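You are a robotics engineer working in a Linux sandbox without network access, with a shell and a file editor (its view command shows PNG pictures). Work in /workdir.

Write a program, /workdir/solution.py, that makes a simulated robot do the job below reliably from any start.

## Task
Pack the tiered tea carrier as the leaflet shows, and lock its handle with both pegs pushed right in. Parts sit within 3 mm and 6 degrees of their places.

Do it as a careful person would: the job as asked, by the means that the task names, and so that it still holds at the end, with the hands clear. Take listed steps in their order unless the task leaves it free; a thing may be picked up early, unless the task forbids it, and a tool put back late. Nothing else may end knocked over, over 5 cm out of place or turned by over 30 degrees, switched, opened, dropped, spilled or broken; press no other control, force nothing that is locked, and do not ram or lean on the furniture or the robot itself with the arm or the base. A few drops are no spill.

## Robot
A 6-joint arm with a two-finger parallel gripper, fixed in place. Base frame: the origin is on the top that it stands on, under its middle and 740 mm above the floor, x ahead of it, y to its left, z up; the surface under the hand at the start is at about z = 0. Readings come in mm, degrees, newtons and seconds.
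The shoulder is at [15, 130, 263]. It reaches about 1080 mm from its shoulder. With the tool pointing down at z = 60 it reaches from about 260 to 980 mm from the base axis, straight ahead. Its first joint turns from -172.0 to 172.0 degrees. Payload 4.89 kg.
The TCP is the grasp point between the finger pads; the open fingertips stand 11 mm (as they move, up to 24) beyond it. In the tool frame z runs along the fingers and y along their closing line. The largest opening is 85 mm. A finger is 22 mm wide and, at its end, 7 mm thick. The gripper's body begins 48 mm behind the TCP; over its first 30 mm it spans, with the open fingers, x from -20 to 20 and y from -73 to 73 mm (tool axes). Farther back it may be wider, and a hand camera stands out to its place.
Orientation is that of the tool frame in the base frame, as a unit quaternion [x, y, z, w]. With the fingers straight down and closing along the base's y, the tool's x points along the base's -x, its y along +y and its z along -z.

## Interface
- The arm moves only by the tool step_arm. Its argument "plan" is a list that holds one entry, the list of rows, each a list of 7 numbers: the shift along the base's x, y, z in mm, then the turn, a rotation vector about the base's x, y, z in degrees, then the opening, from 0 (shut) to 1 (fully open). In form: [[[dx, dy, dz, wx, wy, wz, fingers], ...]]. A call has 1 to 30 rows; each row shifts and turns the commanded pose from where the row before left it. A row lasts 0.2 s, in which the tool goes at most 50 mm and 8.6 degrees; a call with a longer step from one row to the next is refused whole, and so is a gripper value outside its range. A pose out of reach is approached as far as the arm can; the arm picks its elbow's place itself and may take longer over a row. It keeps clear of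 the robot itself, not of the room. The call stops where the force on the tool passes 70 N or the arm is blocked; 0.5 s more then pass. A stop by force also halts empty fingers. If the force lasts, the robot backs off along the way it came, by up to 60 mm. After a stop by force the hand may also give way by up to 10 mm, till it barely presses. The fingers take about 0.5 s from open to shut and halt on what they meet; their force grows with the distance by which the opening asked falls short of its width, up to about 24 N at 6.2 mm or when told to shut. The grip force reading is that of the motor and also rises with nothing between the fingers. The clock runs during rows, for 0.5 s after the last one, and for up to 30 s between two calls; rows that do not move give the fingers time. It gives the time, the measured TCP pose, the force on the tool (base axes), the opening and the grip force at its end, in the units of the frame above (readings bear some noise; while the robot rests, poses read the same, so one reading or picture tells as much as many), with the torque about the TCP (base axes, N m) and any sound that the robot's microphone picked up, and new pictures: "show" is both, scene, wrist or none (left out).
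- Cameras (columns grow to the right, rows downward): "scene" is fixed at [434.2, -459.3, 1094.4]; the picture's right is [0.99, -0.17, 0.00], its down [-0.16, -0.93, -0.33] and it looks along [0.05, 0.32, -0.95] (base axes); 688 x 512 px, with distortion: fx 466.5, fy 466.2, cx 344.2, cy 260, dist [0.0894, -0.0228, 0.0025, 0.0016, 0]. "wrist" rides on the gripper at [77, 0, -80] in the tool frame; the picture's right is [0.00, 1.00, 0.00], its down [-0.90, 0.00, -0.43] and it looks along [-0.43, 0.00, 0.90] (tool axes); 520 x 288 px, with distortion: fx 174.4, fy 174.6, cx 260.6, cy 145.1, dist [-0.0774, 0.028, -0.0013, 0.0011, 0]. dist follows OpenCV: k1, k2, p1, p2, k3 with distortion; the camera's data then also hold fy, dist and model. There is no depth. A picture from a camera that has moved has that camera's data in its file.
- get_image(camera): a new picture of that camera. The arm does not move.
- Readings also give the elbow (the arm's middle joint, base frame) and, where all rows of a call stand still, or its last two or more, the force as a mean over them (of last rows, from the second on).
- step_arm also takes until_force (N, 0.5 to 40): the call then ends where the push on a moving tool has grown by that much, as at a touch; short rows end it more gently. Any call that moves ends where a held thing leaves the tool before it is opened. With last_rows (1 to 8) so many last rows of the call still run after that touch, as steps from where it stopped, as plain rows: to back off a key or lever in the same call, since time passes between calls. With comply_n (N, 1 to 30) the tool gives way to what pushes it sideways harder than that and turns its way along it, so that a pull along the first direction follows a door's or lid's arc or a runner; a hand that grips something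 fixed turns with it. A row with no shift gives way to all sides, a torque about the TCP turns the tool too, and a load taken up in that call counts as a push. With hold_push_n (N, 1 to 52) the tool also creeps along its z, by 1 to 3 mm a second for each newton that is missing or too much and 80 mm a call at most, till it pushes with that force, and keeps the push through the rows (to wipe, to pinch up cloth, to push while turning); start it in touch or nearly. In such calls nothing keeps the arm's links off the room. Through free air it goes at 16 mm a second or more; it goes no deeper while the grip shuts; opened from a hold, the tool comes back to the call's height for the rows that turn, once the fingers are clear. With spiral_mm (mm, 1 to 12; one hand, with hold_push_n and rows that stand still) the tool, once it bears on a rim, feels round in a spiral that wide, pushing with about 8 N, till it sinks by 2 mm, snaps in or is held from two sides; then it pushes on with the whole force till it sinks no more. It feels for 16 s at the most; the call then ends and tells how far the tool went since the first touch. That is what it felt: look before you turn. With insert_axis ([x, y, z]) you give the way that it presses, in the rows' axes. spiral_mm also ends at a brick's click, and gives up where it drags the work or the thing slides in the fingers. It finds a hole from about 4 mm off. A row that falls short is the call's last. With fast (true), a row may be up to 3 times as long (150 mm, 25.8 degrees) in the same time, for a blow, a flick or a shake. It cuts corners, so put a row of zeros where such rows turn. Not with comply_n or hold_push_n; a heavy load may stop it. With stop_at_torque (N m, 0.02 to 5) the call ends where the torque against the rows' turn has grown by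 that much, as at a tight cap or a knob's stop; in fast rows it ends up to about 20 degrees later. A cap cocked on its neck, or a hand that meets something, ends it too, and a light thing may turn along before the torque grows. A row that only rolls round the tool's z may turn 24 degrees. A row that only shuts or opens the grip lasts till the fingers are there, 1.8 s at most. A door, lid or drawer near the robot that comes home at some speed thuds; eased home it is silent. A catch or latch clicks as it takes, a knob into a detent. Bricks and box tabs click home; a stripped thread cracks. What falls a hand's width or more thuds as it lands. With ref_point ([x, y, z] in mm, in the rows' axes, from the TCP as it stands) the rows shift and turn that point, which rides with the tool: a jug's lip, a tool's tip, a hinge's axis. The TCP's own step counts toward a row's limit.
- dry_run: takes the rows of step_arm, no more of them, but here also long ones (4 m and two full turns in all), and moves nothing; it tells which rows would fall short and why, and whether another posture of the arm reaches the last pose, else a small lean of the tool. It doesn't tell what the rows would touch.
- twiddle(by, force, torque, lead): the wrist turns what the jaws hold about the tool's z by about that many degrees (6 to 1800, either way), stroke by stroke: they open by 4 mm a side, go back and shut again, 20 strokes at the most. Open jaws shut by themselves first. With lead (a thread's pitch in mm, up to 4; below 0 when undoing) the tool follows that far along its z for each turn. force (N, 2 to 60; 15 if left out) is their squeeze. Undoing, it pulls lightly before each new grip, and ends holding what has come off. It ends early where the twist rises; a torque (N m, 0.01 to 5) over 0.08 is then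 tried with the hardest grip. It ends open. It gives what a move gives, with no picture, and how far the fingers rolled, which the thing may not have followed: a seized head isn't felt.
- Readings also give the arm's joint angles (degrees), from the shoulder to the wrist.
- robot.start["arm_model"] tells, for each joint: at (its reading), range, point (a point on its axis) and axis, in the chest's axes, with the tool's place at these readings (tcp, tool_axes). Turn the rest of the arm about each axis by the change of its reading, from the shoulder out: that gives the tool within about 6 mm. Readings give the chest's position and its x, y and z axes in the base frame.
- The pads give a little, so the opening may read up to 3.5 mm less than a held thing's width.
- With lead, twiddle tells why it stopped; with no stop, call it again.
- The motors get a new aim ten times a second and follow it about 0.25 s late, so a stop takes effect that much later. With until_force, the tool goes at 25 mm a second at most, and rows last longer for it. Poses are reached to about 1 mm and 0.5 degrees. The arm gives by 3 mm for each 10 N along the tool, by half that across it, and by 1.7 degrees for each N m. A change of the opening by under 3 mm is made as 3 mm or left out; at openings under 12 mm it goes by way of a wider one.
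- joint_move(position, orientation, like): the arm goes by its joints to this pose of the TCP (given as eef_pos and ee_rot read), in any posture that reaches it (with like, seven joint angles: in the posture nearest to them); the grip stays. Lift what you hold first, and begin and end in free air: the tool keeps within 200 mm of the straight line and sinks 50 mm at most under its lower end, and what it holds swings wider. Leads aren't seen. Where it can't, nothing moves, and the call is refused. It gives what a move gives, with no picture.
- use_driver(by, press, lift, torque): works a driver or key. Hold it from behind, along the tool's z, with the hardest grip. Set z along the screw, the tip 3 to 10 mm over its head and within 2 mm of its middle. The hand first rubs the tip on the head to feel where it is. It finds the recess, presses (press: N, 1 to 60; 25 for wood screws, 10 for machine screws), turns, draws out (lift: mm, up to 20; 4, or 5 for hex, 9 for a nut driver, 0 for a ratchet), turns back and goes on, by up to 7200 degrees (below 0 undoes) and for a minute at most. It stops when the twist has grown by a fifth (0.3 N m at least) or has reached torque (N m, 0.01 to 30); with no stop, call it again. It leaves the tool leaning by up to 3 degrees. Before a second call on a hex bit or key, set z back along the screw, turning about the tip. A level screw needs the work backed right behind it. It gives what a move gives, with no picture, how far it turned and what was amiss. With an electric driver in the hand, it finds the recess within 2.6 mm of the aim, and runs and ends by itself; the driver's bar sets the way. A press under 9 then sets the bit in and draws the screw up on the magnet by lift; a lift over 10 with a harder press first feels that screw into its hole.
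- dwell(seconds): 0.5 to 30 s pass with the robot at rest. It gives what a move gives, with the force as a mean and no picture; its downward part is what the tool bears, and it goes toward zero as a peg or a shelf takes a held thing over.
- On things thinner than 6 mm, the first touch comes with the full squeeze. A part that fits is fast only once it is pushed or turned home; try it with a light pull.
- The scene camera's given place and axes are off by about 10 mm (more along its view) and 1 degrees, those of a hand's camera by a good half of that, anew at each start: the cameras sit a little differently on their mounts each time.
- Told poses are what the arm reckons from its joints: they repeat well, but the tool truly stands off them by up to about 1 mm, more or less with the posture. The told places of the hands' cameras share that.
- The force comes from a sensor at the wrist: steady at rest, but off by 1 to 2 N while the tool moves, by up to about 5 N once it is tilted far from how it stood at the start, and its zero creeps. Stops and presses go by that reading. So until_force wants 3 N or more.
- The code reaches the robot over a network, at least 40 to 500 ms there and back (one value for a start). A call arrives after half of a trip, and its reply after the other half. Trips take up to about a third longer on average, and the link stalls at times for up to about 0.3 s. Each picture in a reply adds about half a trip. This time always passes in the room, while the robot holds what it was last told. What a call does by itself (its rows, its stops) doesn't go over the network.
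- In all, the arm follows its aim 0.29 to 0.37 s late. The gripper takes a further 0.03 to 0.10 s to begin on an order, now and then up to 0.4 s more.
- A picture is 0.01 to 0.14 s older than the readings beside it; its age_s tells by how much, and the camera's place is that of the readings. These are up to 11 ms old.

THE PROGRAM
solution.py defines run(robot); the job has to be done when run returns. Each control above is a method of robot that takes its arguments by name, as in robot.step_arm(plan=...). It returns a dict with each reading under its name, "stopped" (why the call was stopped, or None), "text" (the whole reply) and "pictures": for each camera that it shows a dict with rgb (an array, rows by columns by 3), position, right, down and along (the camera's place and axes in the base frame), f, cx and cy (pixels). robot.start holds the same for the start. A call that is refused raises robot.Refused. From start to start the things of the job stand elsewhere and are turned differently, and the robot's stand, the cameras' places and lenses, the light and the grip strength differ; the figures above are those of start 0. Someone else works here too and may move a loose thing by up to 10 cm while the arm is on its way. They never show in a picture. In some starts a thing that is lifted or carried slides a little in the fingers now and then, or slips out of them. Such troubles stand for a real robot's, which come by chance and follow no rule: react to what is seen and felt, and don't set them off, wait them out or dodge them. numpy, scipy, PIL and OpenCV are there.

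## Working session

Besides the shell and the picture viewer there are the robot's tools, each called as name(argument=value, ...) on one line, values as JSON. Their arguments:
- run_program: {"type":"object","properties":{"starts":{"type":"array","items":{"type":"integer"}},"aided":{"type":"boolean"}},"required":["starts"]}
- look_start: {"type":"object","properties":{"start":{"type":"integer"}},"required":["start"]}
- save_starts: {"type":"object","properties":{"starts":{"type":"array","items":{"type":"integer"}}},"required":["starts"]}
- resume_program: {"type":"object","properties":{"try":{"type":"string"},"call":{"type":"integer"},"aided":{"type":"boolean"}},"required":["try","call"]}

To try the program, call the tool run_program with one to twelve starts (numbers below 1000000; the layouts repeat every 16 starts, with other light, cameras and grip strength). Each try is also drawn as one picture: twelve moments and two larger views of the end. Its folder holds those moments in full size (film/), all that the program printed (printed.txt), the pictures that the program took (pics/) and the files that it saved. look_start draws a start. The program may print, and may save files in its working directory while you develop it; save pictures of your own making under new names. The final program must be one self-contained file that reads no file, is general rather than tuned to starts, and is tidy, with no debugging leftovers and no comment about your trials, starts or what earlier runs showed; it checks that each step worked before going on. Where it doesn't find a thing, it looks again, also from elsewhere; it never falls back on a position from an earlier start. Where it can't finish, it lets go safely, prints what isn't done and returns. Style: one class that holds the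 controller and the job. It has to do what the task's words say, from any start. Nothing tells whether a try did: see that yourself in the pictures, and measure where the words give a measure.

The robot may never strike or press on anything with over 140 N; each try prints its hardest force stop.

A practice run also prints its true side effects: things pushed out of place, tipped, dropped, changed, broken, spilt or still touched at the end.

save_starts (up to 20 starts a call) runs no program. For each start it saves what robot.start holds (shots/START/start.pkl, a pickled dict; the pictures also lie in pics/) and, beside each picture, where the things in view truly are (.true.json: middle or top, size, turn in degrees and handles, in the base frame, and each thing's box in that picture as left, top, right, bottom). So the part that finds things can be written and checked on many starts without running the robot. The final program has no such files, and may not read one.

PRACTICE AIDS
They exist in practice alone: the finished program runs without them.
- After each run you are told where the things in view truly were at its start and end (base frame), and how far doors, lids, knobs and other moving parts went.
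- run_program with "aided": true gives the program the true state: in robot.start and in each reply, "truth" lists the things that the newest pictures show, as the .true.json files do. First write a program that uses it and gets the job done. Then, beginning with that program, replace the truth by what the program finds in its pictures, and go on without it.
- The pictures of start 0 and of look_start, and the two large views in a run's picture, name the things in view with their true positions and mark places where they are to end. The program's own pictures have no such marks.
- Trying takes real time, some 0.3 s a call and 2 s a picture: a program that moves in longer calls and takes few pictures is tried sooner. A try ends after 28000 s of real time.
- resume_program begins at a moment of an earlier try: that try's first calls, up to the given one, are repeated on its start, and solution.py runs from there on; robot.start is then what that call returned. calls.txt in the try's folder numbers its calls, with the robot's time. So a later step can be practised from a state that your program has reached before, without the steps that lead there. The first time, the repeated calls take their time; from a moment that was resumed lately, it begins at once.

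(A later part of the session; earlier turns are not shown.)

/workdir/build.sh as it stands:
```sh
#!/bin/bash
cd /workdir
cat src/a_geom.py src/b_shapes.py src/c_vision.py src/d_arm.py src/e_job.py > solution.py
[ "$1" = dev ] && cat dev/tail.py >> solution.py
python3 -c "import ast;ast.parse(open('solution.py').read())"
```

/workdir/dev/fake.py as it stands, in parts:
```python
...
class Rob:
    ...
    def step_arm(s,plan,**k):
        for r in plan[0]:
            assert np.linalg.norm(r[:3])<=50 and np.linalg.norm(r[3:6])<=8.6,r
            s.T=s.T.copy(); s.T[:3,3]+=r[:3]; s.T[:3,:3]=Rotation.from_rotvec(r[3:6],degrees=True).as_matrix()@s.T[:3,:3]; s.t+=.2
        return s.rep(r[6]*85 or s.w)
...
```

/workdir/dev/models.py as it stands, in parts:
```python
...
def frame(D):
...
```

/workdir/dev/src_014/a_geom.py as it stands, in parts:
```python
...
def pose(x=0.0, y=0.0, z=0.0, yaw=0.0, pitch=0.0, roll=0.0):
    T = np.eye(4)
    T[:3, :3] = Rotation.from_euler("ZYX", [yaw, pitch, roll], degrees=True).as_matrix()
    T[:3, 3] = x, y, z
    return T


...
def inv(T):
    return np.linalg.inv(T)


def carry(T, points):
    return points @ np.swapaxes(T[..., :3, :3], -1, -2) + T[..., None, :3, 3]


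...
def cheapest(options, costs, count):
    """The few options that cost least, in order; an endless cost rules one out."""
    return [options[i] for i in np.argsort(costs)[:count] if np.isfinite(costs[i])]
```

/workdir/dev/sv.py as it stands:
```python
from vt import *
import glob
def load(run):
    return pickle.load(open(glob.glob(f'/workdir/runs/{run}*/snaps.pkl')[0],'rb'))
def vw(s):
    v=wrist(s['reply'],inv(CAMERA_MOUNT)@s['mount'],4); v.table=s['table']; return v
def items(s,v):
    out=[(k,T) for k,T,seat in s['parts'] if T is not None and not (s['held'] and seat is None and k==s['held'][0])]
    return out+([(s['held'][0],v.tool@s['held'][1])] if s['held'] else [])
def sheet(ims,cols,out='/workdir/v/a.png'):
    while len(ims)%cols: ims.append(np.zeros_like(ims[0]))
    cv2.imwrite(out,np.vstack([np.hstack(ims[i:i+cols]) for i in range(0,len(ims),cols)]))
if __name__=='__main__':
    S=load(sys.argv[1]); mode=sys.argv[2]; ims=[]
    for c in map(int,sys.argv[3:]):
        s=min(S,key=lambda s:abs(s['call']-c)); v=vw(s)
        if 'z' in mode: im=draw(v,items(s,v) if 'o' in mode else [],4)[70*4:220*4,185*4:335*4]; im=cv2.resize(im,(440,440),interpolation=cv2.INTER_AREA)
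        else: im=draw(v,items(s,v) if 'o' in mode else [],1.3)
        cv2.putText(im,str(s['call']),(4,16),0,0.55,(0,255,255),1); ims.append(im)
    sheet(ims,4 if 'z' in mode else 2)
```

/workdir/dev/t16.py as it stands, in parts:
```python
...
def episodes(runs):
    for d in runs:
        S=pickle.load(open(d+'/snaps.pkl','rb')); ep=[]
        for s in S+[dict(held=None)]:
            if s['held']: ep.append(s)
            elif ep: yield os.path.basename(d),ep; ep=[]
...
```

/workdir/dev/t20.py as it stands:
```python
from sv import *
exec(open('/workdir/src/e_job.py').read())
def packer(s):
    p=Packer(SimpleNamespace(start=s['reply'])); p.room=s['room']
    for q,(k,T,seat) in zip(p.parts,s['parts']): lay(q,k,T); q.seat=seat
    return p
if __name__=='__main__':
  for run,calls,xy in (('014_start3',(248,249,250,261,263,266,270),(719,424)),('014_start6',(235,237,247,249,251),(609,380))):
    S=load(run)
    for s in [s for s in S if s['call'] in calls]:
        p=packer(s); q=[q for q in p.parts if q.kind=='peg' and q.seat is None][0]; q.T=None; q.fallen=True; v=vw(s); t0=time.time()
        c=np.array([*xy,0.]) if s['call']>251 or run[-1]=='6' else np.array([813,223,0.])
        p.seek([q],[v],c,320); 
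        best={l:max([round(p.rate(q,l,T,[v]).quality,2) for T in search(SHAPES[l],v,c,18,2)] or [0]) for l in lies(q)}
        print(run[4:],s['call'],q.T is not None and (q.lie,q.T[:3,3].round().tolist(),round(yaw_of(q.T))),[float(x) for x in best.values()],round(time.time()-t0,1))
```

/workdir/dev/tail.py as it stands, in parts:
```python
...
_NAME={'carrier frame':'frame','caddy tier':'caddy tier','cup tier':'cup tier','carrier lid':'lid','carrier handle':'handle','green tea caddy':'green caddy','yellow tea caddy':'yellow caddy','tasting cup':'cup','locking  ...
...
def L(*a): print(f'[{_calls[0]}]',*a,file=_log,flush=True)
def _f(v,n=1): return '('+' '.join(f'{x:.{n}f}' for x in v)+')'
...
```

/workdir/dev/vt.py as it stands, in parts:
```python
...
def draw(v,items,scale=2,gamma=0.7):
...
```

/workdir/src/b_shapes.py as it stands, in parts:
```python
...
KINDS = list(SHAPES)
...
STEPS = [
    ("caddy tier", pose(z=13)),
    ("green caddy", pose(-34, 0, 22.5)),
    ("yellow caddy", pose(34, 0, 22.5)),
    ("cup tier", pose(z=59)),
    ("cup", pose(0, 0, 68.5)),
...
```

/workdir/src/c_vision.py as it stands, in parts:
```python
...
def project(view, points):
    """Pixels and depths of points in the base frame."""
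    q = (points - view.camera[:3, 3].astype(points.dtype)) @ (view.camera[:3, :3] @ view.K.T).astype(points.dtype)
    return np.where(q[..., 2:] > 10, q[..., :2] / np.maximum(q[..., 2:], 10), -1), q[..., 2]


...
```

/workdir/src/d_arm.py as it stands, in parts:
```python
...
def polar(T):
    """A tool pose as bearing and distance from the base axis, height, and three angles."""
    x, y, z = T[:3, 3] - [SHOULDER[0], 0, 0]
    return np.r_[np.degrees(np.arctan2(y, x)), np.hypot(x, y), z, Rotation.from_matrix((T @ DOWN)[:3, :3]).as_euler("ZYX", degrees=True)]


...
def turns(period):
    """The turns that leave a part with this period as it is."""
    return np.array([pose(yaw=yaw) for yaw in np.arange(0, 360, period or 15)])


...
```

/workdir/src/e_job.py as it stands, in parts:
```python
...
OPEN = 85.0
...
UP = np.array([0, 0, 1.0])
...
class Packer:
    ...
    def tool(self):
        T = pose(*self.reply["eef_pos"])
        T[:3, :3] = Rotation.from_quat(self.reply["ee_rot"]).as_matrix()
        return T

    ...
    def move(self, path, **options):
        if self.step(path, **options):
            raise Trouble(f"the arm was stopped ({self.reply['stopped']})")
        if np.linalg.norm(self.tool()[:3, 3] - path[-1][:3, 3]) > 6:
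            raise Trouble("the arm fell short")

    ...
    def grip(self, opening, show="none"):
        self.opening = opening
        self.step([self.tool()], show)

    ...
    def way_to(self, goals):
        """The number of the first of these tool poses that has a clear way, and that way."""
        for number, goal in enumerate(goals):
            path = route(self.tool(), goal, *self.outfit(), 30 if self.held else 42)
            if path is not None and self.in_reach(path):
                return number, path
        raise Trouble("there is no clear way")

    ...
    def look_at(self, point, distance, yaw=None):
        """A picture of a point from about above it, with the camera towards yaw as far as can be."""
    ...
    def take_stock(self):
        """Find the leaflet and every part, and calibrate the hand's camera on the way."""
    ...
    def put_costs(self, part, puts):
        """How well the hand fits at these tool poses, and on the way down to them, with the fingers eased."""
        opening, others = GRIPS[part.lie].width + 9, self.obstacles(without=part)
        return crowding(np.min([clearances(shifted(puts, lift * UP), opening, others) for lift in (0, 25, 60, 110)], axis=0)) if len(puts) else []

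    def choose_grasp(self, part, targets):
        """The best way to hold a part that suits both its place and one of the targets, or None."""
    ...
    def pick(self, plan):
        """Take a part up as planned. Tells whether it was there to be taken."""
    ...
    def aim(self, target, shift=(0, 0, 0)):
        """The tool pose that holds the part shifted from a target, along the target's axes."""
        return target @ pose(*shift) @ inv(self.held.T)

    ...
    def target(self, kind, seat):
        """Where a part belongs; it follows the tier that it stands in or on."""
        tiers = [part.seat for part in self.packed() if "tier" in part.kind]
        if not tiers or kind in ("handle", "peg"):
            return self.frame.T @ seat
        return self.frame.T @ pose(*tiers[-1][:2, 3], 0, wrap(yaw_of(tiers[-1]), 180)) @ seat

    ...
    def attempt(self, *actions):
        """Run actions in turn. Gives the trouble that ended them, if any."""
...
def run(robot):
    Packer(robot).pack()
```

```bash
cd /workdir; cat > dev/hook_dropdata.py <<'E'
def _pack(self):
    self.take_stock()
    rng=np.random.default_rng(int(abs(self.frame.T[0,3])*10))
    for idx in (9,10,4,5,6,1,2,8,7):
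        kind,seat=STEPS[idx]; part=self.parts[idx+1]
        if part.T is None: continue
        try:
            targets=self.target(kind,seat)@turns(part.shape.period)
            for _ in range(3):
                plan=part.T is not None and self.choose_grasp(part,targets)
                if plan and self.pick(plan): break
            else: continue
            seats=cheapest(targets,self.put_costs(part,targets@inv(self.held.T)),6)
            n,path=self.way_to([self.aim(t,max(184-seat[2,3],30)*UP) for t in seats])
            rows=self.rows(path); cut=int(len(rows)*rng.uniform(0.25,0.75))
            if cut>22: self.move(path[:cut-15]); path=path[cut-15:]; rows=self.rows(path); cut=15
            rows=rows[:cut+4]
            for r in rows[cut:]: r[6]=1.0
            self.held=None; self.opening=OPEN; part.T=None
            self.reply=self.robot.step_arm(plan=[rows],show='none')
            at=path[cut][:3,3]; L('DROPPED',kind,_f(at,0))
            self.look_at(at*[1,1,0],330)
            known=[p.T[:2,3] for p in self.parts if p.T is not None and p.kind==kind]
            c=[t for t in self.reply['truth'] if _NAME.get(t['name'])==kind and all(np.linalg.norm(t['centre'][:2]-k)>16 for k in known)]
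            if not c: L('NOT SEEN'); continue
            t=min(c,key=lambda t:np.linalg.norm(t['centre'][:2]-at[:2])); L('LANDED',kind,t['centre'],t['yaw'],t['tilt'],t['foot_top_z'],'rolled',round(np.linalg.norm(t['centre'][:2]-at[:2])))
            p=np.array(t['centre']); y=polar(self.tool())[3]
            part.T=pose(*p[:2],t['foot_top_z'][0],t['yaw'])
            for turn in (0,90): self.look_at(p,190,y+turn)
            t=min([t for t in self.reply['truth'] if _NAME.get(t['name'])==kind],key=lambda t:np.linalg.norm(t['centre']-p)); L('  THEN',t['centre'],t['yaw'],t['tilt'])
        except (Trouble,self.robot.Refused) as e:
            L('TROUBLE',e); self.attempt(self.get_clear)
            if self.held: self.held=None; self.grip(OPEN)
Packer.pack=_pack
E
cp dev/hook_dropdata.py dev/hook.py; ./build.sh dev
```

```text
(no output)
```

run_program(starts=[0,1,2,9,12,16], aided=true)

```text
start 0: the program ran to its end; ended at 349 s after 152 calls; force stops 0; side effects: none; picture: runs/015_start0/film.png
truly, at the start (base frame, mm): carrier frame middle [523.0, -25.0, 84.0], turned 46.0 degrees; caddy tier middle [413.0, 185.0, 26.0], turned -90.0 degrees; green tea caddy middle [337.0, -29.0, 17.0], turned -76.0 degrees; yellow tea caddy middle [260.0, 300.0, 17.0], turned 5.0 degrees; cup tier middle [218.0, 104.0, 26.0], turned -40.0 degrees; tasting cup middle [729.0, -485.0, 17.0], turned 174.0 degrees; tasting cup middle [691.0, -370.0, 17.0], turned -95.0 degrees; tasting cup middle [798.0, -224.0, 17.0], turned 94.0 degrees; carrier lid middle [719.0, -125.0, 16.0], turned 136.0 degrees; carrier handle middle [317.0, -134.0, 26.0], turned 133.0 degrees; locking peg middle [458.0, -195.0, 10.0], turned 52.0 degrees; locking peg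 middle [533.0, -196.0, 10.0], turned -171.0 degrees
truly, at the end (base frame, mm): carrier frame middle [523.0, -25.0, 84.0], turned 46.0 degrees; caddy tier middle [413.0, 185.0, 26.0], turned -90.0 degrees; green tea caddy middle [425.0, -39.0, 35.0], turned -76.0 degrees; yellow tea caddy middle [646.0, 182.0, 17.0], turned -90.0 degrees; cup tier middle [218.0, 104.0, 26.0], turned -40.0 degrees; tasting cup middle [669.0, -315.0, 19.0], turned -138.0 degrees; tasting cup middle [634.0, -176.0, 17.0], turned -81.0 degrees; tasting cup middle [797.0, -224.0, 17.0], turned 93.0 degrees; carrier lid middle [717.0, -125.0, 16.0], turned 136.0 degrees; carrier handle middle [326.0, -132.0, 26.0], turned 128.0 degrees; locking peg middle [448.0, -120.0, 10.0], turned -51.0 degrees; locking peg middle [698.0, -213.0, 22.0], turned 42.0 degrees; tea carrier leaflet middle [850.0, 45.0, 133.0], turned -49.0 degrees

start 1: the program ran to its end; ended at 374 s after 155 calls; force stops 0; side effects: none; picture: runs/015_start1/film.png
truly, at the start (base frame, mm): carrier frame middle [527.0, 391.0, 84.0], turned 30.0 degrees; caddy tier middle [240.0, 387.0, 26.0], turned 86.0 degrees; green tea caddy middle [-42.0, 260.0, 17.0], turned 19.0 degrees; yellow tea caddy middle [30.0, 341.0, 17.0], turned -3.0 degrees; cup tier middle [157.0, 185.0, 26.0], turned -25.0 degrees; tasting cup middle [773.0, 337.0, 17.0], turned -111.0 degrees; tasting cup middle [925.0, 361.0, 17.0], turned -128.0 degrees; tasting cup middle [825.0, 417.0, 17.0], turned 147.0 degrees; carrier lid middle [689.0, 97.0, 16.0], turned -67.0 degrees; carrier handle middle [420.0, 154.0, 26.0], turned -149.0 degrees; locking peg middle [704.0, 324.0, 10.0], turned -111.0 degrees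; locking peg middle [710.0, 247.0, 10.0], turned -103.0 degrees
truly, at the end (base frame, mm): carrier frame middle [527.0, 391.0, 84.0], turned 30.0 degrees; caddy tier middle [240.0, 387.0, 26.0], turned 86.0 degrees; green tea caddy middle [-56.0, 401.0, 17.0], turned 24.0 degrees; yellow tea caddy middle [291.0, 618.0, 17.0], turned -11.0 degrees; cup tier middle [157.0, 185.0, 26.0], turned -25.0 degrees; tasting cup middle [773.0, 337.0, 17.0], turned -107.0 degrees; tasting cup middle [731.0, 281.0, 17.0], turned -119.0 degrees; tasting cup middle [744.0, 417.0, 17.0], turned 180.0 degrees; carrier lid middle [672.0, 108.0, 16.0], turned -64.0 degrees; carrier handle middle [385.0, 320.0, 26.0], turned -70.0 degrees; locking peg middle [635.0, 343.0, 10.0], turned -119.0 degrees; locking peg middle [621.0, 201.0, 8.0], turned -9.0 degrees

start 2: the program ran to its end; ended at 372 s after 151 calls; force stops 0; side effects: none; picture: runs/015_start2/film.png
truly, at the start (base frame, mm): carrier frame middle [526.0, -50.0, 84.0], turned 37.0 degrees; caddy tier middle [454.0, 126.0, 26.0], turned -149.0 degrees; green tea caddy middle [168.0, 248.0, 17.0], turned 143.0 degrees; yellow tea caddy middle [416.0, 263.0, 17.0], turned -148.0 degrees; cup tier middle [234.0, -16.0, 26.0], turned -41.0 degrees; tasting cup middle [624.0, -353.0, 17.0], turned 40.0 degrees; tasting cup middle [749.0, -434.0, 17.0], turned 125.0 degrees; tasting cup middle [804.0, -327.0, 17.0], turned 40.0 degrees; carrier lid middle [755.0, -155.0, 16.0], turned -118.0 degrees; carrier handle middle [460.0, -197.0, 26.0], turned -50.0 degrees; locking peg middle [583.0, -157.0, 10.0], turned 28.0 degrees; locking peg middle [644.0, -276.0, 10.0], turned -114.0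 degrees; tea carrier leaflet middle [909.0, -5.0, 133.0], turned -45.0 degrees
truly, at the end (base frame, mm): carrier frame middle [526.0, -50.0, 84.0], turned 37.0 degrees; caddy tier middle [454.0, 126.0, 26.0], turned -149.0 degrees; green tea caddy middle [268.0, 387.0, 17.0], turned 150.0 degrees; yellow tea caddy middle [539.0, 76.0, 24.0], turned 31.0 degrees; cup tier middle [234.0, -16.0, 26.0], turned -41.0 degrees; tasting cup middle [575.0, -203.0, 17.0], turned 29.0 degrees; tasting cup middle [704.0, -315.0, 19.0], turned 62.0 degrees; tasting cup middle [787.0, -281.0, 19.0], turned 33.0 degrees; carrier lid middle [737.0, -146.0, 16.0], turned -132.0 degrees; carrier handle middle [459.0, -195.0, 26.0], turned -51.0 degrees; locking peg middle [542.0, -144.0, 10.0], turned 21.0 degrees; locking peg middle [645.0, -275.0, 10.0], turned -119.0 degrees; tea carrier leaflet middle [909.0, -5.0, 133.0], turned -45.0 degrees

start 9: the program ran to its end; ended at 378 s after 155 calls; force stops 0; side effects: none; picture: runs/015_start9/film.png
truly, at the start (base frame, mm): carrier frame middle [701.0, -173.0, 84.0], turned -54.0 degrees; caddy tier middle [566.0, 44.0, 26.0], turned -12.0 degrees; green tea caddy middle [289.0, 133.0, 17.0], turned -165.0 degrees; yellow tea caddy middle [422.0, 186.0, 17.0], turned 63.0 degrees; cup tier middle [249.0, -52.0, 26.0], turned -27.0 degrees; tasting cup middle [500.0, -305.0, 17.0], turned 56.0 degrees; tasting cup middle [913.0, -482.0, 17.0], turned 102.0 degrees; tasting cup middle [548.0, -468.0, 17.0], turned 17.0 degrees; carrier lid middle [828.0, -355.0, 16.0], turned -124.0 degrees; carrier handle middle [376.0, -377.0, 26.0], turned 151.0 degrees; locking peg middle [550.0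, -189.0, 10.0], turned -132.0 degrees; locking peg middle [653.0, -470.0, 10.0], turned 22.0 degrees
truly, at the end (base frame, mm): carrier frame middle [701.0, -173.0, 84.0], turned -54.0 degrees; caddy tier middle [566.0, 44.0, 26.0], turned -12.0 degrees; green tea caddy middle [565.0, 29.0, 31.0], turned -118.0 degrees; yellow tea caddy middle [562.0, 45.0, 64.0], turned -68.0 degrees; cup tier middle [249.0, -52.0, 26.0], turned -27.0 degrees; tasting cup middle [522.0, -292.0, 17.0], turned 76.0 degrees; tasting cup middle [642.0, -246.0, 17.0], turned -37.0 degrees; tasting cup middle [607.0, -392.0, 17.0], turned -3.0 degrees; carrier lid middle [802.0, -312.0, 25.0], turned -115.0 degrees; carrier handle middle [449.0, -358.0, 26.0], turned 180.0 degrees; locking peg middle [591.0, -268.0, 8.0], turned -155.0 degrees; locking peg middle [653.0, -469.0, 10.0], turned 22.0 degrees; tea carrier leaflet middle [950.0, -112.0, 133.0], turned -43.0 degrees

start 12: the program ran to its end; ended at 363 s after 137 calls; force stops 0; side effects: none; picture: runs/015_start12/film.png
truly, at the start (base frame, mm): carrier frame middle [428.0, -41.0, 84.0], turned -26.0 degrees; caddy tier middle [473.0, 290.0, 26.0], turned -118.0 degrees; yellow tea caddy middle [262.0, 321.0, 17.0], turned 43.0 degrees; cup tier middle [256.0, 94.0, 26.0], turned -32.0 degrees; tasting cup middle [636.0, -320.0, 17.0], turned 27.0 degrees; tasting cup middle [791.0, -181.0, 17.0], turned -87.0 degrees; tasting cup middle [802.0, -339.0, 17.0], turned -3.0 degrees; carrier lid middle [647.0, -101.0, 16.0], turned 49.0 degrees; carrier handle middle [298.0, -189.0, 26.0], turned -14.0 degrees; locking peg middle [422.0, -270.0, 10.0], turned 56.0 degrees; locking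 peg middle [698.0, -238.0, 10.0], turned 156.0 degrees
truly, at the end (base frame, mm): carrier frame middle [428.0, -41.0, 84.0], turned -26.0 degrees; caddy tier middle [473.0, 290.0, 26.0], turned -118.0 degrees; green tea caddy middle [194.0, 369.0, 17.0], turned -135.0 degrees; yellow tea caddy middle [387.0, 217.0, 17.0], turned -20.0 degrees; cup tier middle [256.0, 94.0, 26.0], turned -32.0 degrees; tasting cup middle [668.0, -255.0, 17.0], turned 150.0 degrees; tasting cup middle [664.0, -32.0, 31.0], turned 126.0 degrees; tasting cup middle [719.0, -259.0, 19.0], turned 7.0 degrees; carrier lid middle [646.0, -101.0, 16.0], turned 49.0 degrees; carrier handle middle [368.0, -133.0, 39.0], turned 70.0 degrees; locking peg middle [442.0, -206.0, 10.0], turned -25.0 degrees; locking peg middle [670.0, 31.0, 8.0], turned -135.0 degrees; tea carrier leaflet middle [851.0, 7.0, 133.0], turned -48.0 degrees

start 16: the program ran to its end; ended at 332 s after 129 calls; force stops 0; side effects: none; picture: runs/015_start16/film.png
truly, at the start (base frame, mm): carrier frame middle [523.0, -25.0, 84.0], turned 46.0 degrees; caddy tier middle [413.0, 185.0, 26.0], turned -90.0 degrees; green tea caddy middle [337.0, -29.0, 17.0], turned -76.0 degrees; yellow tea caddy middle [260.0, 300.0, 17.0], turned 5.0 degrees; cup tier middle [218.0, 104.0, 26.0], turned -40.0 degrees; tasting cup middle [729.0, -484.0, 17.0], turned 174.0 degrees; tasting cup middle [691.0, -370.0, 17.0], turned -94.0 degrees; tasting cup middle [798.0, -224.0, 17.0], turned 94.0 degrees; carrier lid middle [719.0, -125.0, 16.0], turned 136.0 degrees; carrier handle middle [317.0, -134.0, 26.0], turned 133.0 degrees; locking peg middle [458.0, -195.0, 10.0], turned 52.0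 degrees; locking peg middle [533.0, -195.0, 10.0], turned -171.0 degrees
truly, at the end (base frame, mm): carrier frame middle [472.0, -56.0, 84.0], turned 45.0 degrees; caddy tier middle [413.0, 185.0, 26.0], turned -90.0 degrees; green tea caddy middle [322.0, 39.0, 17.0], turned 137.0 degrees; yellow tea caddy middle [518.0, 216.0, 17.0], turned 171.0 degrees; cup tier middle [218.0, 104.0, 26.0], turned -40.0 degrees; tasting cup middle [724.0, -408.0, 17.0], turned -171.0 degrees; tasting cup middle [774.0, -233.0, 17.0], turned -114.0 degrees; tasting cup middle [825.0, -223.0, 17.0], turned 87.0 degrees; carrier lid middle [718.0, -124.0, 16.0], turned 136.0 degrees; carrier handle middle [521.0, -135.0, 33.0], turned 134.0 degrees; locking peg middle [458.0, -195.0, 10.0], turned 52.0 degrees; locking peg middle [558.0, -120.0, 10.0], turned -117.0 degrees; tea carrier leaflet middle [850.0, 45.0, 133.0], turned -49.0 degrees
```

```bash
cd /workdir; rm dev/hook.py; for d in runs/015_*; do echo $d; grep -E "DROPPED|LANDED|NOT SEEN|TROUBLE|THEN" $d/log.txt | awk '/DROPPED/{z=$NF} /LANDED|NOT SEEN|TROUBLE/{print "z" z, $0}' | sed 's/\.0//g; s/LANDED//' | cut -c1-110; done
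```

```text
runs/015_start0
z211) [32]  peg [448, -120, 10] -51 0 [0, 20] rolled 16
z211) [47]  peg [717, -196, 10] -133 180 [0, 20] rolled 181
z220) [61]  cup [634, -176, 17] -81 0 [0, 33] rolled 18
z221) [76]  cup [669, -315, 19] -138 85 [-9, 46] rolled 34
z221) [90]  cup [797, -224, 17] 93 0 [0, 33] rolled 6
z259) [104]  green caddy [425, -39, 35] -76 0 [18, 51] rolled 22
z258) [119]  yellow caddy [646, 182, 17] -90 0 [0, 33] rolled 167
z236) [134]  handle [326, -132, 26] 128 0 [0, 52] rolled 9
z224) [148]  lid [717, -125, 16] 136 0 [0, 31] rolled 2
runs/015_start1
z211) [31]  peg [636, 343, 10] -120 0 [0, 20] rolled 24
z211) [47]  peg [627, 173, 12] 18 54 [0, 25] rolled 182
z216) [61]  cup [731, 281, 17] -119 0 [0, 33] rolled 13
z261) [76]  cup [744, 417, 17] 180 0 [0, 33] rolled 13
z212) [90]  cup [773, 337, 17] -107 0 [0, 33] rolled 1
z259) [105]  green caddy [-56, 401, 17] 24 0 [0, 33] rolled 22
z258) [119]  yellow caddy [291, 618, 17] -11 0 [0, 33] rolled 140
z234) [136]  handle [385, 320, 26] -70 0 [0, 52] rolled 117
z223) [151]  lid [672, 108, 16] -64 0 [0, 31] rolled 21
runs/015_start12
z213) [31]  peg [442, -206, 10] -25 0 [0, 20] rolled 55
z212) [45]  peg [670, 31, 8] -135 90 [0, 16] rolled 225
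z260) [60]  cup [664, -32, 31] 126 86 [6, 56] rolled 123
z220) [74]  cup [668, -255, 17] 150 180 [0, 33] rolled 104
z221) [88]  cup [719, -259, 19] 7 85 [-10, 47] rolled 56
z220) [103]  green caddy [194, 369, 17] -135 0 [0, 33] rolled 8
z218) [117]  yellow caddy [387, 217, 17] -20 0 [0, 33] rolled 37
z236) [133]  handle [368, -133, 39] 70 7 [0, 78] rolled 10
runs/015_start16
z [25] TROUBLE the arm was stopped (stopped in row 9: the force on the tool changed by as much as was asked; t
z211) [38]  peg [558, -119, 10] -118 0 [0, 20] rolled 18
z220) [52]  cup [724, -408, 17] -171 0 [0, 33] rolled 13
z221) [66]  cup [774, -233, 17] -114 0 [0, 33] rolled 169
z259) [83]  green caddy [322, 39, 17] 137 180 [0, 33] rolled 116
z258) [97]  yellow caddy [518, 216, 17] 171 180 [0, 33] rolled 21
z236) [111]  handle [521, -135, 33] 134 90 [0, 65] rolled 92
z223) [125]  lid [718, -124, 16] 136 0 [0, 31] rolled 5
runs/015_start2
z211) [31]  peg [542, -144, 10] 21 0 [0, 20] rolled 15
z211) [46]  peg [645, -275, 10] -119 0 [0, 20] rolled 13
z220) [60]  cup [704, -315, 19] 62 85 [-6, 43] rolled 16
z221) [74]  cup [575, -203, 17] 29 0 [0, 33] rolled 31
z221) [88]  cup [787, -281, 19] 33 85 [-8, 45] rolled 40
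z219) [103]  green caddy [268, 387, 17] 150 0 [0, 33] rolled 23
z258) [118]  yellow caddy [539, 76, 24] 31 90 [-10, 58] rolled 22
z234) [133]  handle [459, -195, 26] -51 0 [0, 52] rolled 4
z223) [147]  lid [737, -146, 16] -132 0 [0, 31] rolled 9
runs/015_start9
z202) [31]  peg [653, -469, 10] 22 0 [0, 20] rolled 17
z211) [47]  peg [612, -261, 8] -170 90 [0, 16] rolled 123
z220) [61]  cup [607, -392, 17] -3 0 [0, 33] rolled 17
z222) [77]  cup [642, -246, 17] -37 0 [0, 33] rolled 15
z221) [92]  cup [522, -292, 17] 76 0 [0, 33] rolled 9
z259) [107]  green caddy [564, 29, 31] -118 0 [14, 47] rolled 10
z258) [122]  yellow caddy [562, 45, 64] -68 0 [47, 80] rolled 26
z234) [137]  handle [449, -358, 26] 180 0 [0, 52] rolled 10
z223) [151]  lid [802, -312, 25] -115 7 [-1, 50] rolled 18
```

```bash
cd /workdir/dev; export OMP_NUM_THREADS=1 OPENBLAS_NUM_THREADS=1; cat > drops.py <<'E'
from t20 import *
import re
def cases(runs=('015',)):
    for d in sorted(sum((glob.glob(f'/workdir/runs/{r}_start*') for r in runs),[])):
        S=pickle.load(open(d+'/snaps.pkl','rb')); log=open(d+'/log.txt').read()
        for m in re.finditer(r'\[(\d+)\] DROPPED ([a-z ]+) \(([-\d ]+)\)\n(?:.*dry.*\n)*\[(\d+)\] LANDED.*\n(?:.*dry.*\n)*\[(\d+)\]   THEN (\[.*\]) ([-\d.]+) (\d+)',log):
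            a,b=int(m[4]),int(m[5]); ss=[s for s in S if a<=s['call']<=b]
            yield SimpleNamespace(run=d.split('_')[-1],call=a,kind=m[2],at=np.array([float(x) for x in m[3].split()]),snaps=ss,centre=np.array(eval(m[6])),yaw=float(m[7]),tilt=int(m[8]))
if __name__=='__main__':
    ims=[]
    for c in cases():
        if c.tilt<3 and c.centre[2]<27: continue
        for s in c.snaps[1:]:
            v=vw(s); u=project(v,c.centre[None])[0][0]; im=draw(v,[],1); n=90 if c.kind not in('lid','handle') else 240
            im=cv2.getRectSubPix(im,(n,n),tuple(map(float,u))); im=cv2.resize(im,(180,180),interpolation=cv2.INTER_CUBIC)
            cv2.putText(im,f"{c.run[5:]}/{c.call} t{c.tilt} z{c.centre[2]:.0f}",(2,12),0,0.4,(0,255,255),1); ims.append(im)
    sheet(ims,8)
E
python3 drops.py
```

```text
(no output)
```

View /workdir/v/a.png

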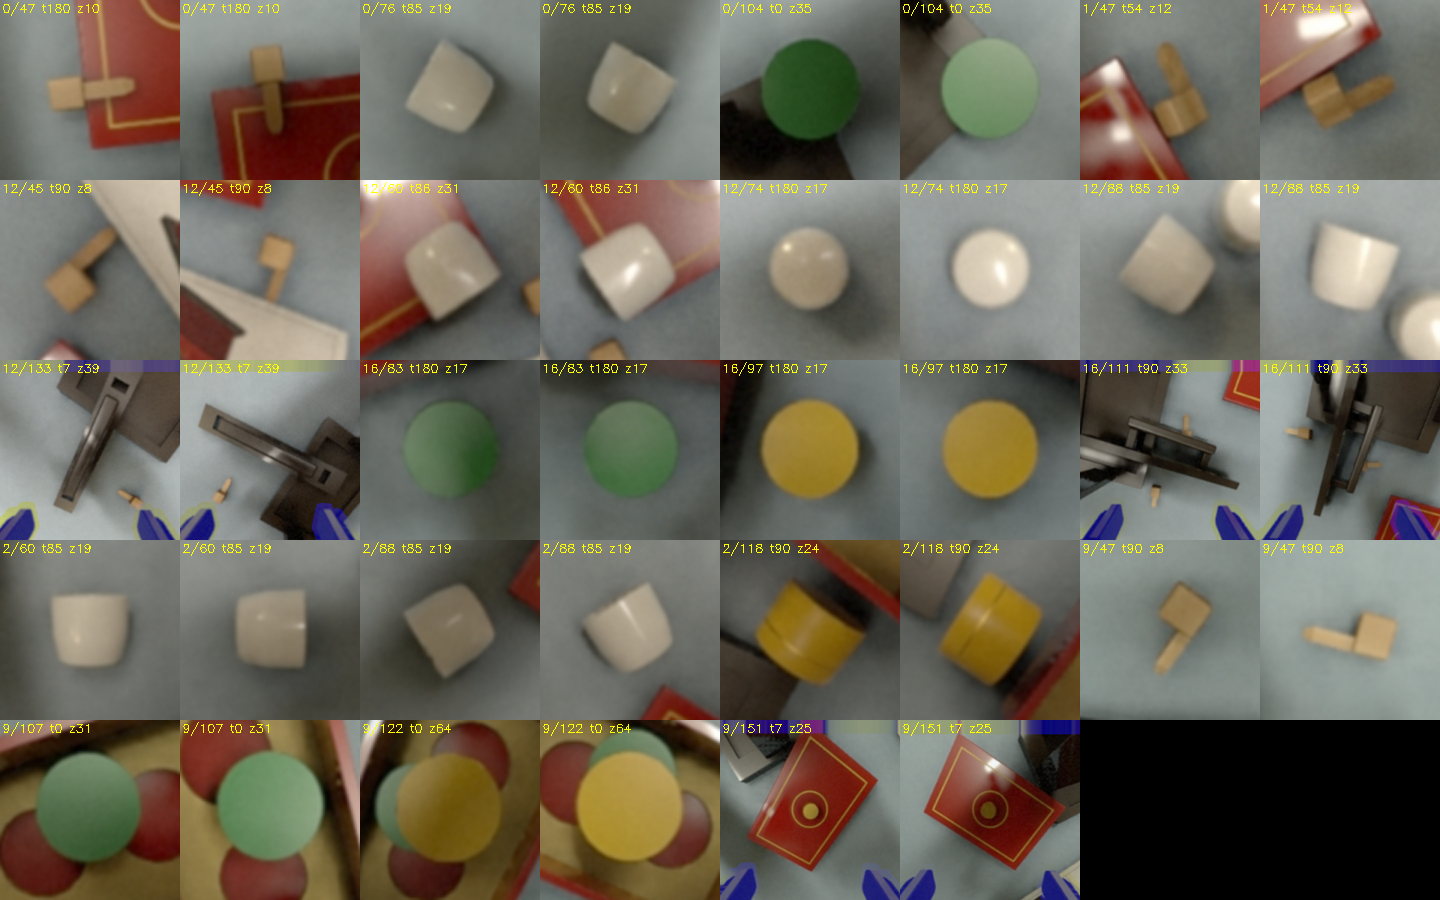

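```bash
cd /workdir; python3 - <<'E'
s=open('dev/hook_dropdata.py').read()
s=s.replace("for turn in (0,90): self.look_at(p,190,y+turn)","for o in ((100,0,0),(-30,120,0),(-30,-120,0)): self.attempt(partial(self.look_at,carry(pose(*p,y),np.array([o],float))[0],175,y))")
s=s.replace("(9,10,4,5,6,1,2,8,7)","(9,10,4,5,6,1,2,8,7,3)").replace("rng.uniform(0.25,0.75)","rng.uniform(0.4,0.85)")
s=s.replace("part.T=pose(*p[:2],t['foot_top_z'][0],t['yaw'])","part.T=pose(*p[:2],max(t['foot_top_z'][0],0),t['yaw']); L('  IDX',idx+1)")
open('dev/hook_dropdata.py','w').write(s)
E
cp dev/hook_dropdata.py dev/hook.py; ./build.sh dev
```

```text
(no output)
```

run_program(starts=[3,4,5,6,7,8,10,11], aided=true)

```text
start 3: the program ran to its end; ended at 435 s after 174 calls; force stops 0; side effects: tc high was dropped, not set down; tc lid was dropped, not set down; tc handle was dropped, not set down; picture: runs/016_start3/film.png
truly, at the start (base frame, mm): carrier frame middle [483.0, 305.0, 84.0], turned 133.0 degrees; caddy tier middle [251.0, 415.0, 26.0], turned -170.0 degrees; green tea caddy middle [-31.0, 213.0, 17.0], turned -30.0 degrees; yellow tea caddy middle [6.0, 314.0, 17.0], turned -121.0 degrees; cup tier middle [237.0, 195.0, 26.0], turned -30.0 degrees; tasting cup middle [677.0, 466.0, 17.0], turned 163.0 degrees; tasting cup middle [893.0, 194.0, 17.0], turned -128.0 degrees; tasting cup middle [686.0, 56.0, 17.0], turned 2.0 degrees; carrier lid middle [902.0, 412.0, 16.0], turned 141.0 degrees; carrier handle middle [524.0, 101.0, 26.0], turned -5.0 degrees; locking peg middle [719.0, 378.0, 10.0], turned -27.0 degrees; locking peg middle [813.0, 231.0, 10.0], turned 99.0 degrees
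truly, at the end (base frame, mm): carrier frame middle [483.0, 305.0, 84.0], turned 133.0 degrees; caddy tier middle [251.0, 415.0, 26.0], turned -170.0 degrees; green tea caddy middle [-31.0, 213.0, 17.0], turned -30.0 degrees; yellow tea caddy middle [188.0, 503.0, 17.0], turned -150.0 degrees; cup tier middle [411.0, 249.0, 57.0], turned -53.0 degrees; tasting cup middle [576.0, 333.0, 17.0], turned -28.0 degrees; tasting cup middle [786.0, 449.0, 17.0], turned 50.0 degrees; tasting cup middle [608.0, 194.0, 17.0], turned -74.0 degrees; carrier lid middle [617.0, 388.0, 32.0], turned 163.0 degrees; carrier handle middle [456.0, 275.0, 33.0], turned 90.0 degrees; locking peg middle [691.0, 356.0, 10.0], turned -36.0 degrees; locking peg middle [644.0, 344.0, 8.0], turned 164.0 degrees

start 4: the program ran to its end; ended at 490 s after 190 calls; force stops 0; side effects: tc high was dropped, not set down; tc handle was dropped, not set down; tc lid was dropped, not set down; picture: runs/016_start4/film.png
truly, at the start (base frame, mm): carrier frame middle [543.0, 62.0, 84.0], turned 145.0 degrees; caddy tier middle [351.0, 172.0, 26.0], turned -109.0 degrees; green tea caddy middle [231.0, 262.0, 17.0], turned -46.0 degrees; yellow tea caddy middle [196.0, 378.0, 17.0], turned -78.0 degrees; cup tier middle [248.0, -25.0, 26.0], turned -29.0 degrees; tasting cup middle [639.0, -411.0, 17.0], turned -139.0 degrees; tasting cup middle [766.0, -393.0, 17.0], turned -90.0 degrees; tasting cup middle [824.0, -341.0, 17.0], turned 43.0 degrees; carrier lid middle [685.0, -106.0, 16.0], turned 85.0 degrees; carrier handle middle [389.0, -279.0, 26.0], turned 127.0 degrees; locking peg middle [554.0, -251.0, 10.0], turned 178.0 degrees; locking peg middle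 [617.0, -335.0, 10.0], turned -8.0 degrees
truly, at the end (base frame, mm): carrier frame middle [543.0, 62.0, 84.0], turned 145.0 degrees; caddy tier middle [351.0, 172.0, 26.0], turned -109.0 degrees; green tea caddy middle [345.0, 426.0, 17.0], turned -52.0 degrees; yellow tea caddy middle [263.0, 360.0, 17.0], turned -68.0 degrees; cup tier middle [296.0, -36.0, 26.0], turned -29.0 degrees; tasting cup middle [565.0, 18.0, 29.0], turned -13.0 degrees; tasting cup middle [673.0, -136.0, 31.0], turned -43.0 degrees; tasting cup middle [777.0, -212.0, 17.0], turned 39.0 degrees; carrier lid middle [694.0, -154.0, 16.0], turned 85.0 degrees; carrier handle middle [468.0, -187.0, 26.0], turned 133.0 degrees; locking peg middle [611.0, -57.0, 10.0], turned -76.0 degrees; locking peg middle [438.0, 20.0, 10.0], turned -125.0 degrees

start 5: the program ran to its end; ended at 385 s after 166 calls; force stops 0; side effects: tc high was dropped, not set down; tc handle was dropped, not set down; tc lid was dropped, not set down; picture: runs/016_start5/film.png
truly, at the start (base frame, mm): carrier frame middle [587.0, -134.0, 84.0], turned 56.0 degrees; caddy tier middle [526.0, 83.0, 26.0], turned -37.0 degrees; green tea caddy middle [398.0, 180.0, 17.0], turned 97.0 degrees; yellow tea caddy middle [317.0, 111.0, 17.0], turned -75.0 degrees; cup tier middle [318.0, -71.0, 26.0], turned -45.0 degrees; tasting cup middle [794.0, -316.0, 17.0], turned -103.0 degrees; tasting cup middle [826.0, -513.0, 17.0], turned -115.0 degrees; tasting cup middle [941.0, -426.0, 17.0], turned -158.0 degrees; carrier lid middle [623.0, -417.0, 16.0], turned 148.0 degrees; carrier handle middle [353.0, -367.0, 26.0], turned 145.0 degrees; locking peg middle [516.0, -289.0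, 10.0], turned 34.0 degrees; locking peg middle [672.0, -300.0, 10.0], turned 138.0 degrees
truly, at the end (base frame, mm): carrier frame middle [587.0, -134.0, 84.0], turned 56.0 degrees; caddy tier middle [527.0, 83.0, 26.0], turned -37.0 degrees; green tea caddy middle [550.0, 64.0, 32.0], turned -178.0 degrees; yellow tea caddy middle [351.0, 16.0, 17.0], turned 55.0 degrees; cup tier middle [422.0, -94.0, 31.0], turned 4.0 degrees; tasting cup middle [766.0, -257.0, 19.0], turned -150.0 degrees; tasting cup middle [630.0, -290.0, 17.0], turned -15.0 degrees; tasting cup middle [941.0, -426.0, 17.0], turned -158.0 degrees; carrier lid middle [625.0, -406.0, 16.0], turned 151.0 degrees; carrier handle middle [429.0, -324.0, 26.0], turned 120.0 degrees; locking peg middle [501.0, -230.0, 10.0], turned -41.0 degrees; locking peg middle [675.0, -239.0, 10.0], turned 113.0 degrees

start 6: the program ran to its end; ended at 492 s after 191 calls; force stops 0; side effects: tc handle was dropped, not set down; tc high was dropped, not set down; tc lid was dropped, not set down; picture: runs/016_start6/film.png
truly, at the start (base frame, mm): carrier frame middle [473.0, 367.0, 84.0], turned 83.0 degrees; caddy tier middle [244.0, 446.0, 26.0], turned -174.0 degrees; green tea caddy middle [124.0, 200.0, 17.0], turned 142.0 degrees; yellow tea caddy middle [67.0, 375.0, 17.0], turned -99.0 degrees; cup tier middle [279.0, 215.0, 26.0], turned -14.0 degrees; tasting cup middle [894.0, 280.0, 17.0], turned 61.0 degrees; tasting cup middle [949.0, 419.0, 17.0], turned 121.0 degrees; tasting cup middle [704.0, 191.0, 17.0], turned -18.0 degrees; carrier lid middle [736.0, 362.0, 16.0], turned -156.0 degrees; carrier handle middle [568.0, 154.0, 26.0], turned 137.0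 degrees; locking peg middle [596.0, 395.0, 10.0], turned -76.0 degrees; locking peg middle [786.0, 241.0, 10.0], turned -86.0 degrees
truly, at the end (base frame, mm): carrier frame middle [473.0, 367.0, 84.0], turned 83.0 degrees; caddy tier middle [244.0, 446.0, 26.0], turned -174.0 degrees; green tea caddy middle [197.0, 588.0, 17.0], turned -122.0 degrees; yellow tea caddy middle [388.0, 428.0, 17.0], turned 92.0 degrees; cup tier middle [463.0, 363.0, 91.0], turned 64.0 degrees; tasting cup middle [675.0, 462.0, 19.0], turned -58.0 degrees; tasting cup middle [818.0, 476.0, 19.0], turned 58.0 degrees; tasting cup middle [557.0, 302.0, 18.0], turned 49.0 degrees; carrier lid middle [610.0, 374.0, 25.0], turned 125.0 degrees; carrier handle middle [528.0, 217.0, 39.0], turned 113.0 degrees; locking peg middle [524.0, 516.0, 8.0], turned 30.0 degrees; locking peg middle [534.0, 293.0, 10.0], turned -86.0 degrees

start 7: the program ran to its end; ended at 431 s after 185 calls; force stops 0; side effects: none; picture: runs/016_start7/film.png
truly, at the start (base frame, mm): carrier frame middle [454.0, -368.0, 84.0], turned -161.0 degrees; caddy tier middle [466.0, -166.0, 26.0], turned -82.0 degrees; green tea caddy middle [2.0, -381.0, 17.0], turned 154.0 degrees; yellow tea caddy middle [326.0, -173.0, 17.0], turned 177.0 degrees; cup tier middle [212.0, -228.0, 26.0], turned -87.0 degrees; tasting cup middle [296.0, -954.0, 17.0], turned 171.0 degrees; tasting cup middle [105.0, -877.0, 17.0], turned -33.0 degrees; tasting cup middle [12.0, -676.0, 17.0], turned 92.0 degrees; carrier lid middle [318.0, -625.0, 16.0], turned -7.0 degrees; carrier handle middle [118.0, -459.0, 26.0], turned -111.0 degrees; locking peg middle [244.0, -510.0, 10.0], turned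 120.0 degrees; locking peg middle [285.0, -738.0, 10.0], turned 83.0 degrees
truly, at the end (base frame, mm): carrier frame middle [453.0, -368.0, 84.0], turned -161.0 degrees; caddy tier middle [465.0, -162.0, 26.0], turned -84.0 degrees; green tea caddy middle [50.0, -408.0, 17.0], turned 152.0 degrees; yellow tea caddy middle [360.0, -211.0, 17.0], turned 143.0 degrees; cup tier middle [436.0, -307.0, 53.0], turned 1.0 degrees; tasting cup middle [249.0, -480.0, 17.0], turned 138.0 degrees; tasting cup middle [370.0, -698.0, 19.0], turned -163.0 degrees; tasting cup middle [223.0, -530.0, 17.0], turned 165.0 degrees; carrier lid middle [526.0, -443.0, 16.0], turned -176.0 degrees; carrier handle middle [399.0, -433.0, 45.0], turned -112.0 degrees; locking peg middle [402.0, -238.0, 10.0], turned 85.0 degrees; locking peg middle [357.0, -486.0, 10.0], turned -5.0 degrees

start 8: the program ran to its end; ended at 416 s after 168 calls; force stops 0; side effects: none; picture: runs/016_start8/film.png
truly, at the start (base frame, mm): carrier frame middle [497.0, 329.0, 84.0], turned -140.0 degrees; caddy tier middle [210.0, 520.0, 26.0], turned -119.0 degrees; green tea caddy middle [61.0, 342.0, 17.0], turned -7.0 degrees; yellow tea caddy middle [61.0, 465.0, 17.0], turned -73.0 degrees; cup tier middle [229.0, 228.0, 26.0], turned -23.0 degrees; tasting cup middle [812.0, 146.0, 17.0], turned -125.0 degrees; tasting cup middle [880.0, 295.0, 17.0], turned 162.0 degrees; tasting cup middle [563.0, 69.0, 17.0], turned -153.0 degrees; carrier lid middle [718.0, 331.0, 16.0], turned -93.0 degrees; carrier handle middle [391.0, 74.0, 26.0], turned 12.0 degrees; locking peg middle [624.0, 191.0, 10.0], turned -174.0 degrees; locking peg middle [736.0, 133.0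, 10.0], turned -61.0 degrees
truly, at the end (base frame, mm): carrier frame middle [498.0, 328.0, 84.0], turned -140.0 degrees; caddy tier middle [210.0, 520.0, 26.0], turned -119.0 degrees; green tea caddy middle [240.0, 385.0, 17.0], turned 118.0 degrees; yellow tea caddy middle [205.0, 480.0, 31.0], turned -116.0 degrees; cup tier middle [435.0, 370.0, 42.0], turned 11.0 degrees; tasting cup middle [535.0, 210.0, 17.0], turned 123.0 degrees; tasting cup middle [686.0, 302.0, 32.0], turned -116.0 degrees; tasting cup middle [740.0, 213.0, 17.0], turned 53.0 degrees; carrier lid middle [718.0, 331.0, 16.0], turned -93.0 degrees; carrier handle middle [425.0, 117.0, 26.0], turned 18.0 degrees; locking peg middle [571.0, 269.0, 10.0], turned 144.0 degrees; locking peg middle [668.0, 205.0, 10.0], turned -66.0 degrees; tea carrier leaflet middle [629.0, 627.0, 133.0], turned -3.0 degrees

start 10: the program ran to its end; ended at 428 s after 184 calls; force stops 0; side effects: tc handle was dropped, not set down; tc lid was dropped, not set down; tc high was dropped, not set down; picture: runs/016_start10/film.png
truly, at the start (base frame, mm): carrier frame middle [657.0, 384.0, 84.0], turned 85.0 degrees; caddy tier middle [303.0, 432.0, 26.0], turned -130.0 degrees; green tea caddy middle [-6.0, 252.0, 17.0], turned -24.0 degrees; yellow tea caddy middle [33.0, 354.0, 17.0], turned 132.0 degrees; cup tier middle [206.0, 172.0, 26.0], turned -25.0 degrees; tasting cup middle [871.0, 12.0, 17.0], turned 20.0 degrees; tasting cup middle [853.0, 318.0, 17.0], turned -140.0 degrees; tasting cup middle [910.0, 200.0, 17.0], turned -65.0 degrees; carrier lid middle [671.0, 36.0, 16.0], turned -162.0 degrees; carrier handle middle [479.0, 149.0, 26.0], turned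 76.0 degrees; locking peg middle [635.0, 178.0, 10.0], turned -100.0 degrees; locking peg middle [791.0, 281.0, 10.0], turned 59.0 degrees
truly, at the end (base frame, mm): carrier frame middle [657.0, 384.0, 84.0], turned 85.0 degrees; caddy tier middle [303.0, 432.0, 26.0], turned -130.0 degrees; green tea caddy middle [142.0, 411.0, 17.0], turned -14.0 degrees; yellow tea caddy middle [405.0, 236.0, 17.0], turned -3.0 degrees; cup tier middle [339.0, 215.0, 42.0], turned -86.0 degrees; tasting cup middle [796.0, 337.0, 17.0], turned 28.0 degrees; tasting cup middle [774.0, 374.0, 17.0], turned -158.0 degrees; tasting cup middle [846.0, 264.0, 17.0], turned -62.0 degrees; carrier lid middle [679.0, 78.0, 16.0], turned -155.0 degrees; carrier handle middle [580.0, 258.0, 15.0], turned 177.0 degrees; locking peg middle [656.0, 189.0, 10.0], turned -109.0 degrees; locking peg middle [782.0, 298.0, 10.0], turned 62.0 degrees

start 11: the program ran to its end; ended at 529 s after 187 calls; force stops 0; side effects: tc lid was dropped, not set down; tc high was dropped, not set down; tc handle was dropped, not set down; picture: runs/016_start11/film.png
truly, at the start (base frame, mm): carrier frame middle [378.0, 370.0, 84.0], turned 98.0 degrees; caddy tier middle [150.0, 360.0, 26.0], turned 2.0 degrees; green tea caddy middle [-45.0, 277.0, 17.0], turned 85.0 degrees; yellow tea caddy middle [301.0, 548.0, 17.0], turned 138.0 degrees; cup tier middle [124.0, 194.0, 26.0], turned 17.0 degrees; tasting cup middle [557.0, -19.0, 17.0], turned -173.0 degrees; tasting cup middle [871.0, 255.0, 17.0], turned 61.0 degrees; tasting cup middle [508.0, 235.0, 17.0], turned 177.0 degrees; carrier lid middle [808.0, 412.0, 16.0], turned -103.0 degrees; carrier handle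 middle [366.0, 101.0, 26.0], turned 126.0 degrees; locking peg middle [574.0, 265.0, 10.0], turned 178.0 degrees; locking peg middle [646.0, 353.0, 10.0], turned -30.0 degrees
truly, at the end (base frame, mm): carrier frame middle [378.0, 371.0, 84.0], turned 98.0 degrees; caddy tier middle [150.0, 360.0, 26.0], turned 2.0 degrees; green tea caddy middle [-13.0, 454.0, 17.0], turned 84.0 degrees; yellow tea caddy middle [375.0, 401.0, 29.0], turned 120.0 degrees; cup tier middle [263.0, 516.0, 35.0], turned -14.0 degrees; tasting cup middle [473.0, 226.0, 17.0], turned 153.0 degrees; tasting cup middle [495.0, 383.0, 20.0], turned 121.0 degrees; tasting cup middle [396.0, 217.0, 17.0], turned 91.0 degrees; carrier lid middle [452.0, 399.0, 42.0], turned -94.0 degrees; carrier handle middle [379.0, 114.0, 26.0], turned 122.0 degrees; locking peg middle [478.0, 285.0, 10.0], turned 39.0 degrees; locking peg middle [570.0, 395.0, 10.0], turned 1.0 degrees; tea carrier leaflet middle [647.0, 637.0, 133.0], turned -1.0 degrees
```

```bash
cd /workdir; rm -f dev/hook.py; cd dev; export OMP_NUM_THREADS=1 OPENBLAS_NUM_THREADS=1; python3 - <<'E'
s=open('drops.py').read()
s=s.replace("(?:.*dry.*\\n)*\\[(\\d+)\\]   THEN","(?:.*(?:dry|IDX|TROUBLE).*\\n)*\\[(\\d+)\\]   THEN").replace("runs=('015',)","runs=('016',)")
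s=s.replace("for s in c.snaps[1:]:","for s in c.snaps[2:3]:").replace("not in('lid','handle')","not in('lid','handle','cup tier')")
open('drops.py','w').write(s)
E
python3 drops.py; python3 - <<'E'
from drops import *
C=list(cases()); print(len(C),[len(c.snaps) for c in C if len(c.snaps)!=4])
for k in KINDS: print(k,[(c.tilt,int(c.centre[2])) for c in C if c.kind==k])
E
```

```text
73 []
frame []
caddy tier []
cup tier [(23, 42), (8, 35), (0, 26), (8, 31), (44, 91), (28, 53), (13, 42)]
lid [(0, 16), (15, 42), (0, 16), (0, 16), (7, 25), (180, 16)]
handle [(103, 15), (0, 26), (0, 26), (0, 26), (7, 39), (3, 45), (0, 26)]
green caddy [(0, 17), (0, 17), (0, 17), (90, 32), (180, 17), (0, 17), (0, 17)]
yellow caddy [(0, 17), (0, 29), (0, 17), (180, 17), (0, 17), (0, 17), (0, 31)]
cup [(0, 17), (0, 17), (0, 17), (0, 17), (0, 17), (180, 17), (0, 17), (0, 17), (0, 17), (85, 32), (0, 17), (0, 29), (0, 17), (85, 19), (85, 18), (85, 19), (85, 19), (0, 17), (85, 19), (85, 19), (180, 17), (85, 32), (0, 17)]
peg [(0, 10), (0, 10), (0, 10), (0, 10), (0, 10), (90, 8), (0, 10), (0, 10), (0, 10), (0, 10), (0, 10), (90, 8), (0, 10), (180, 10), (0, 10), (149, 7)]
```

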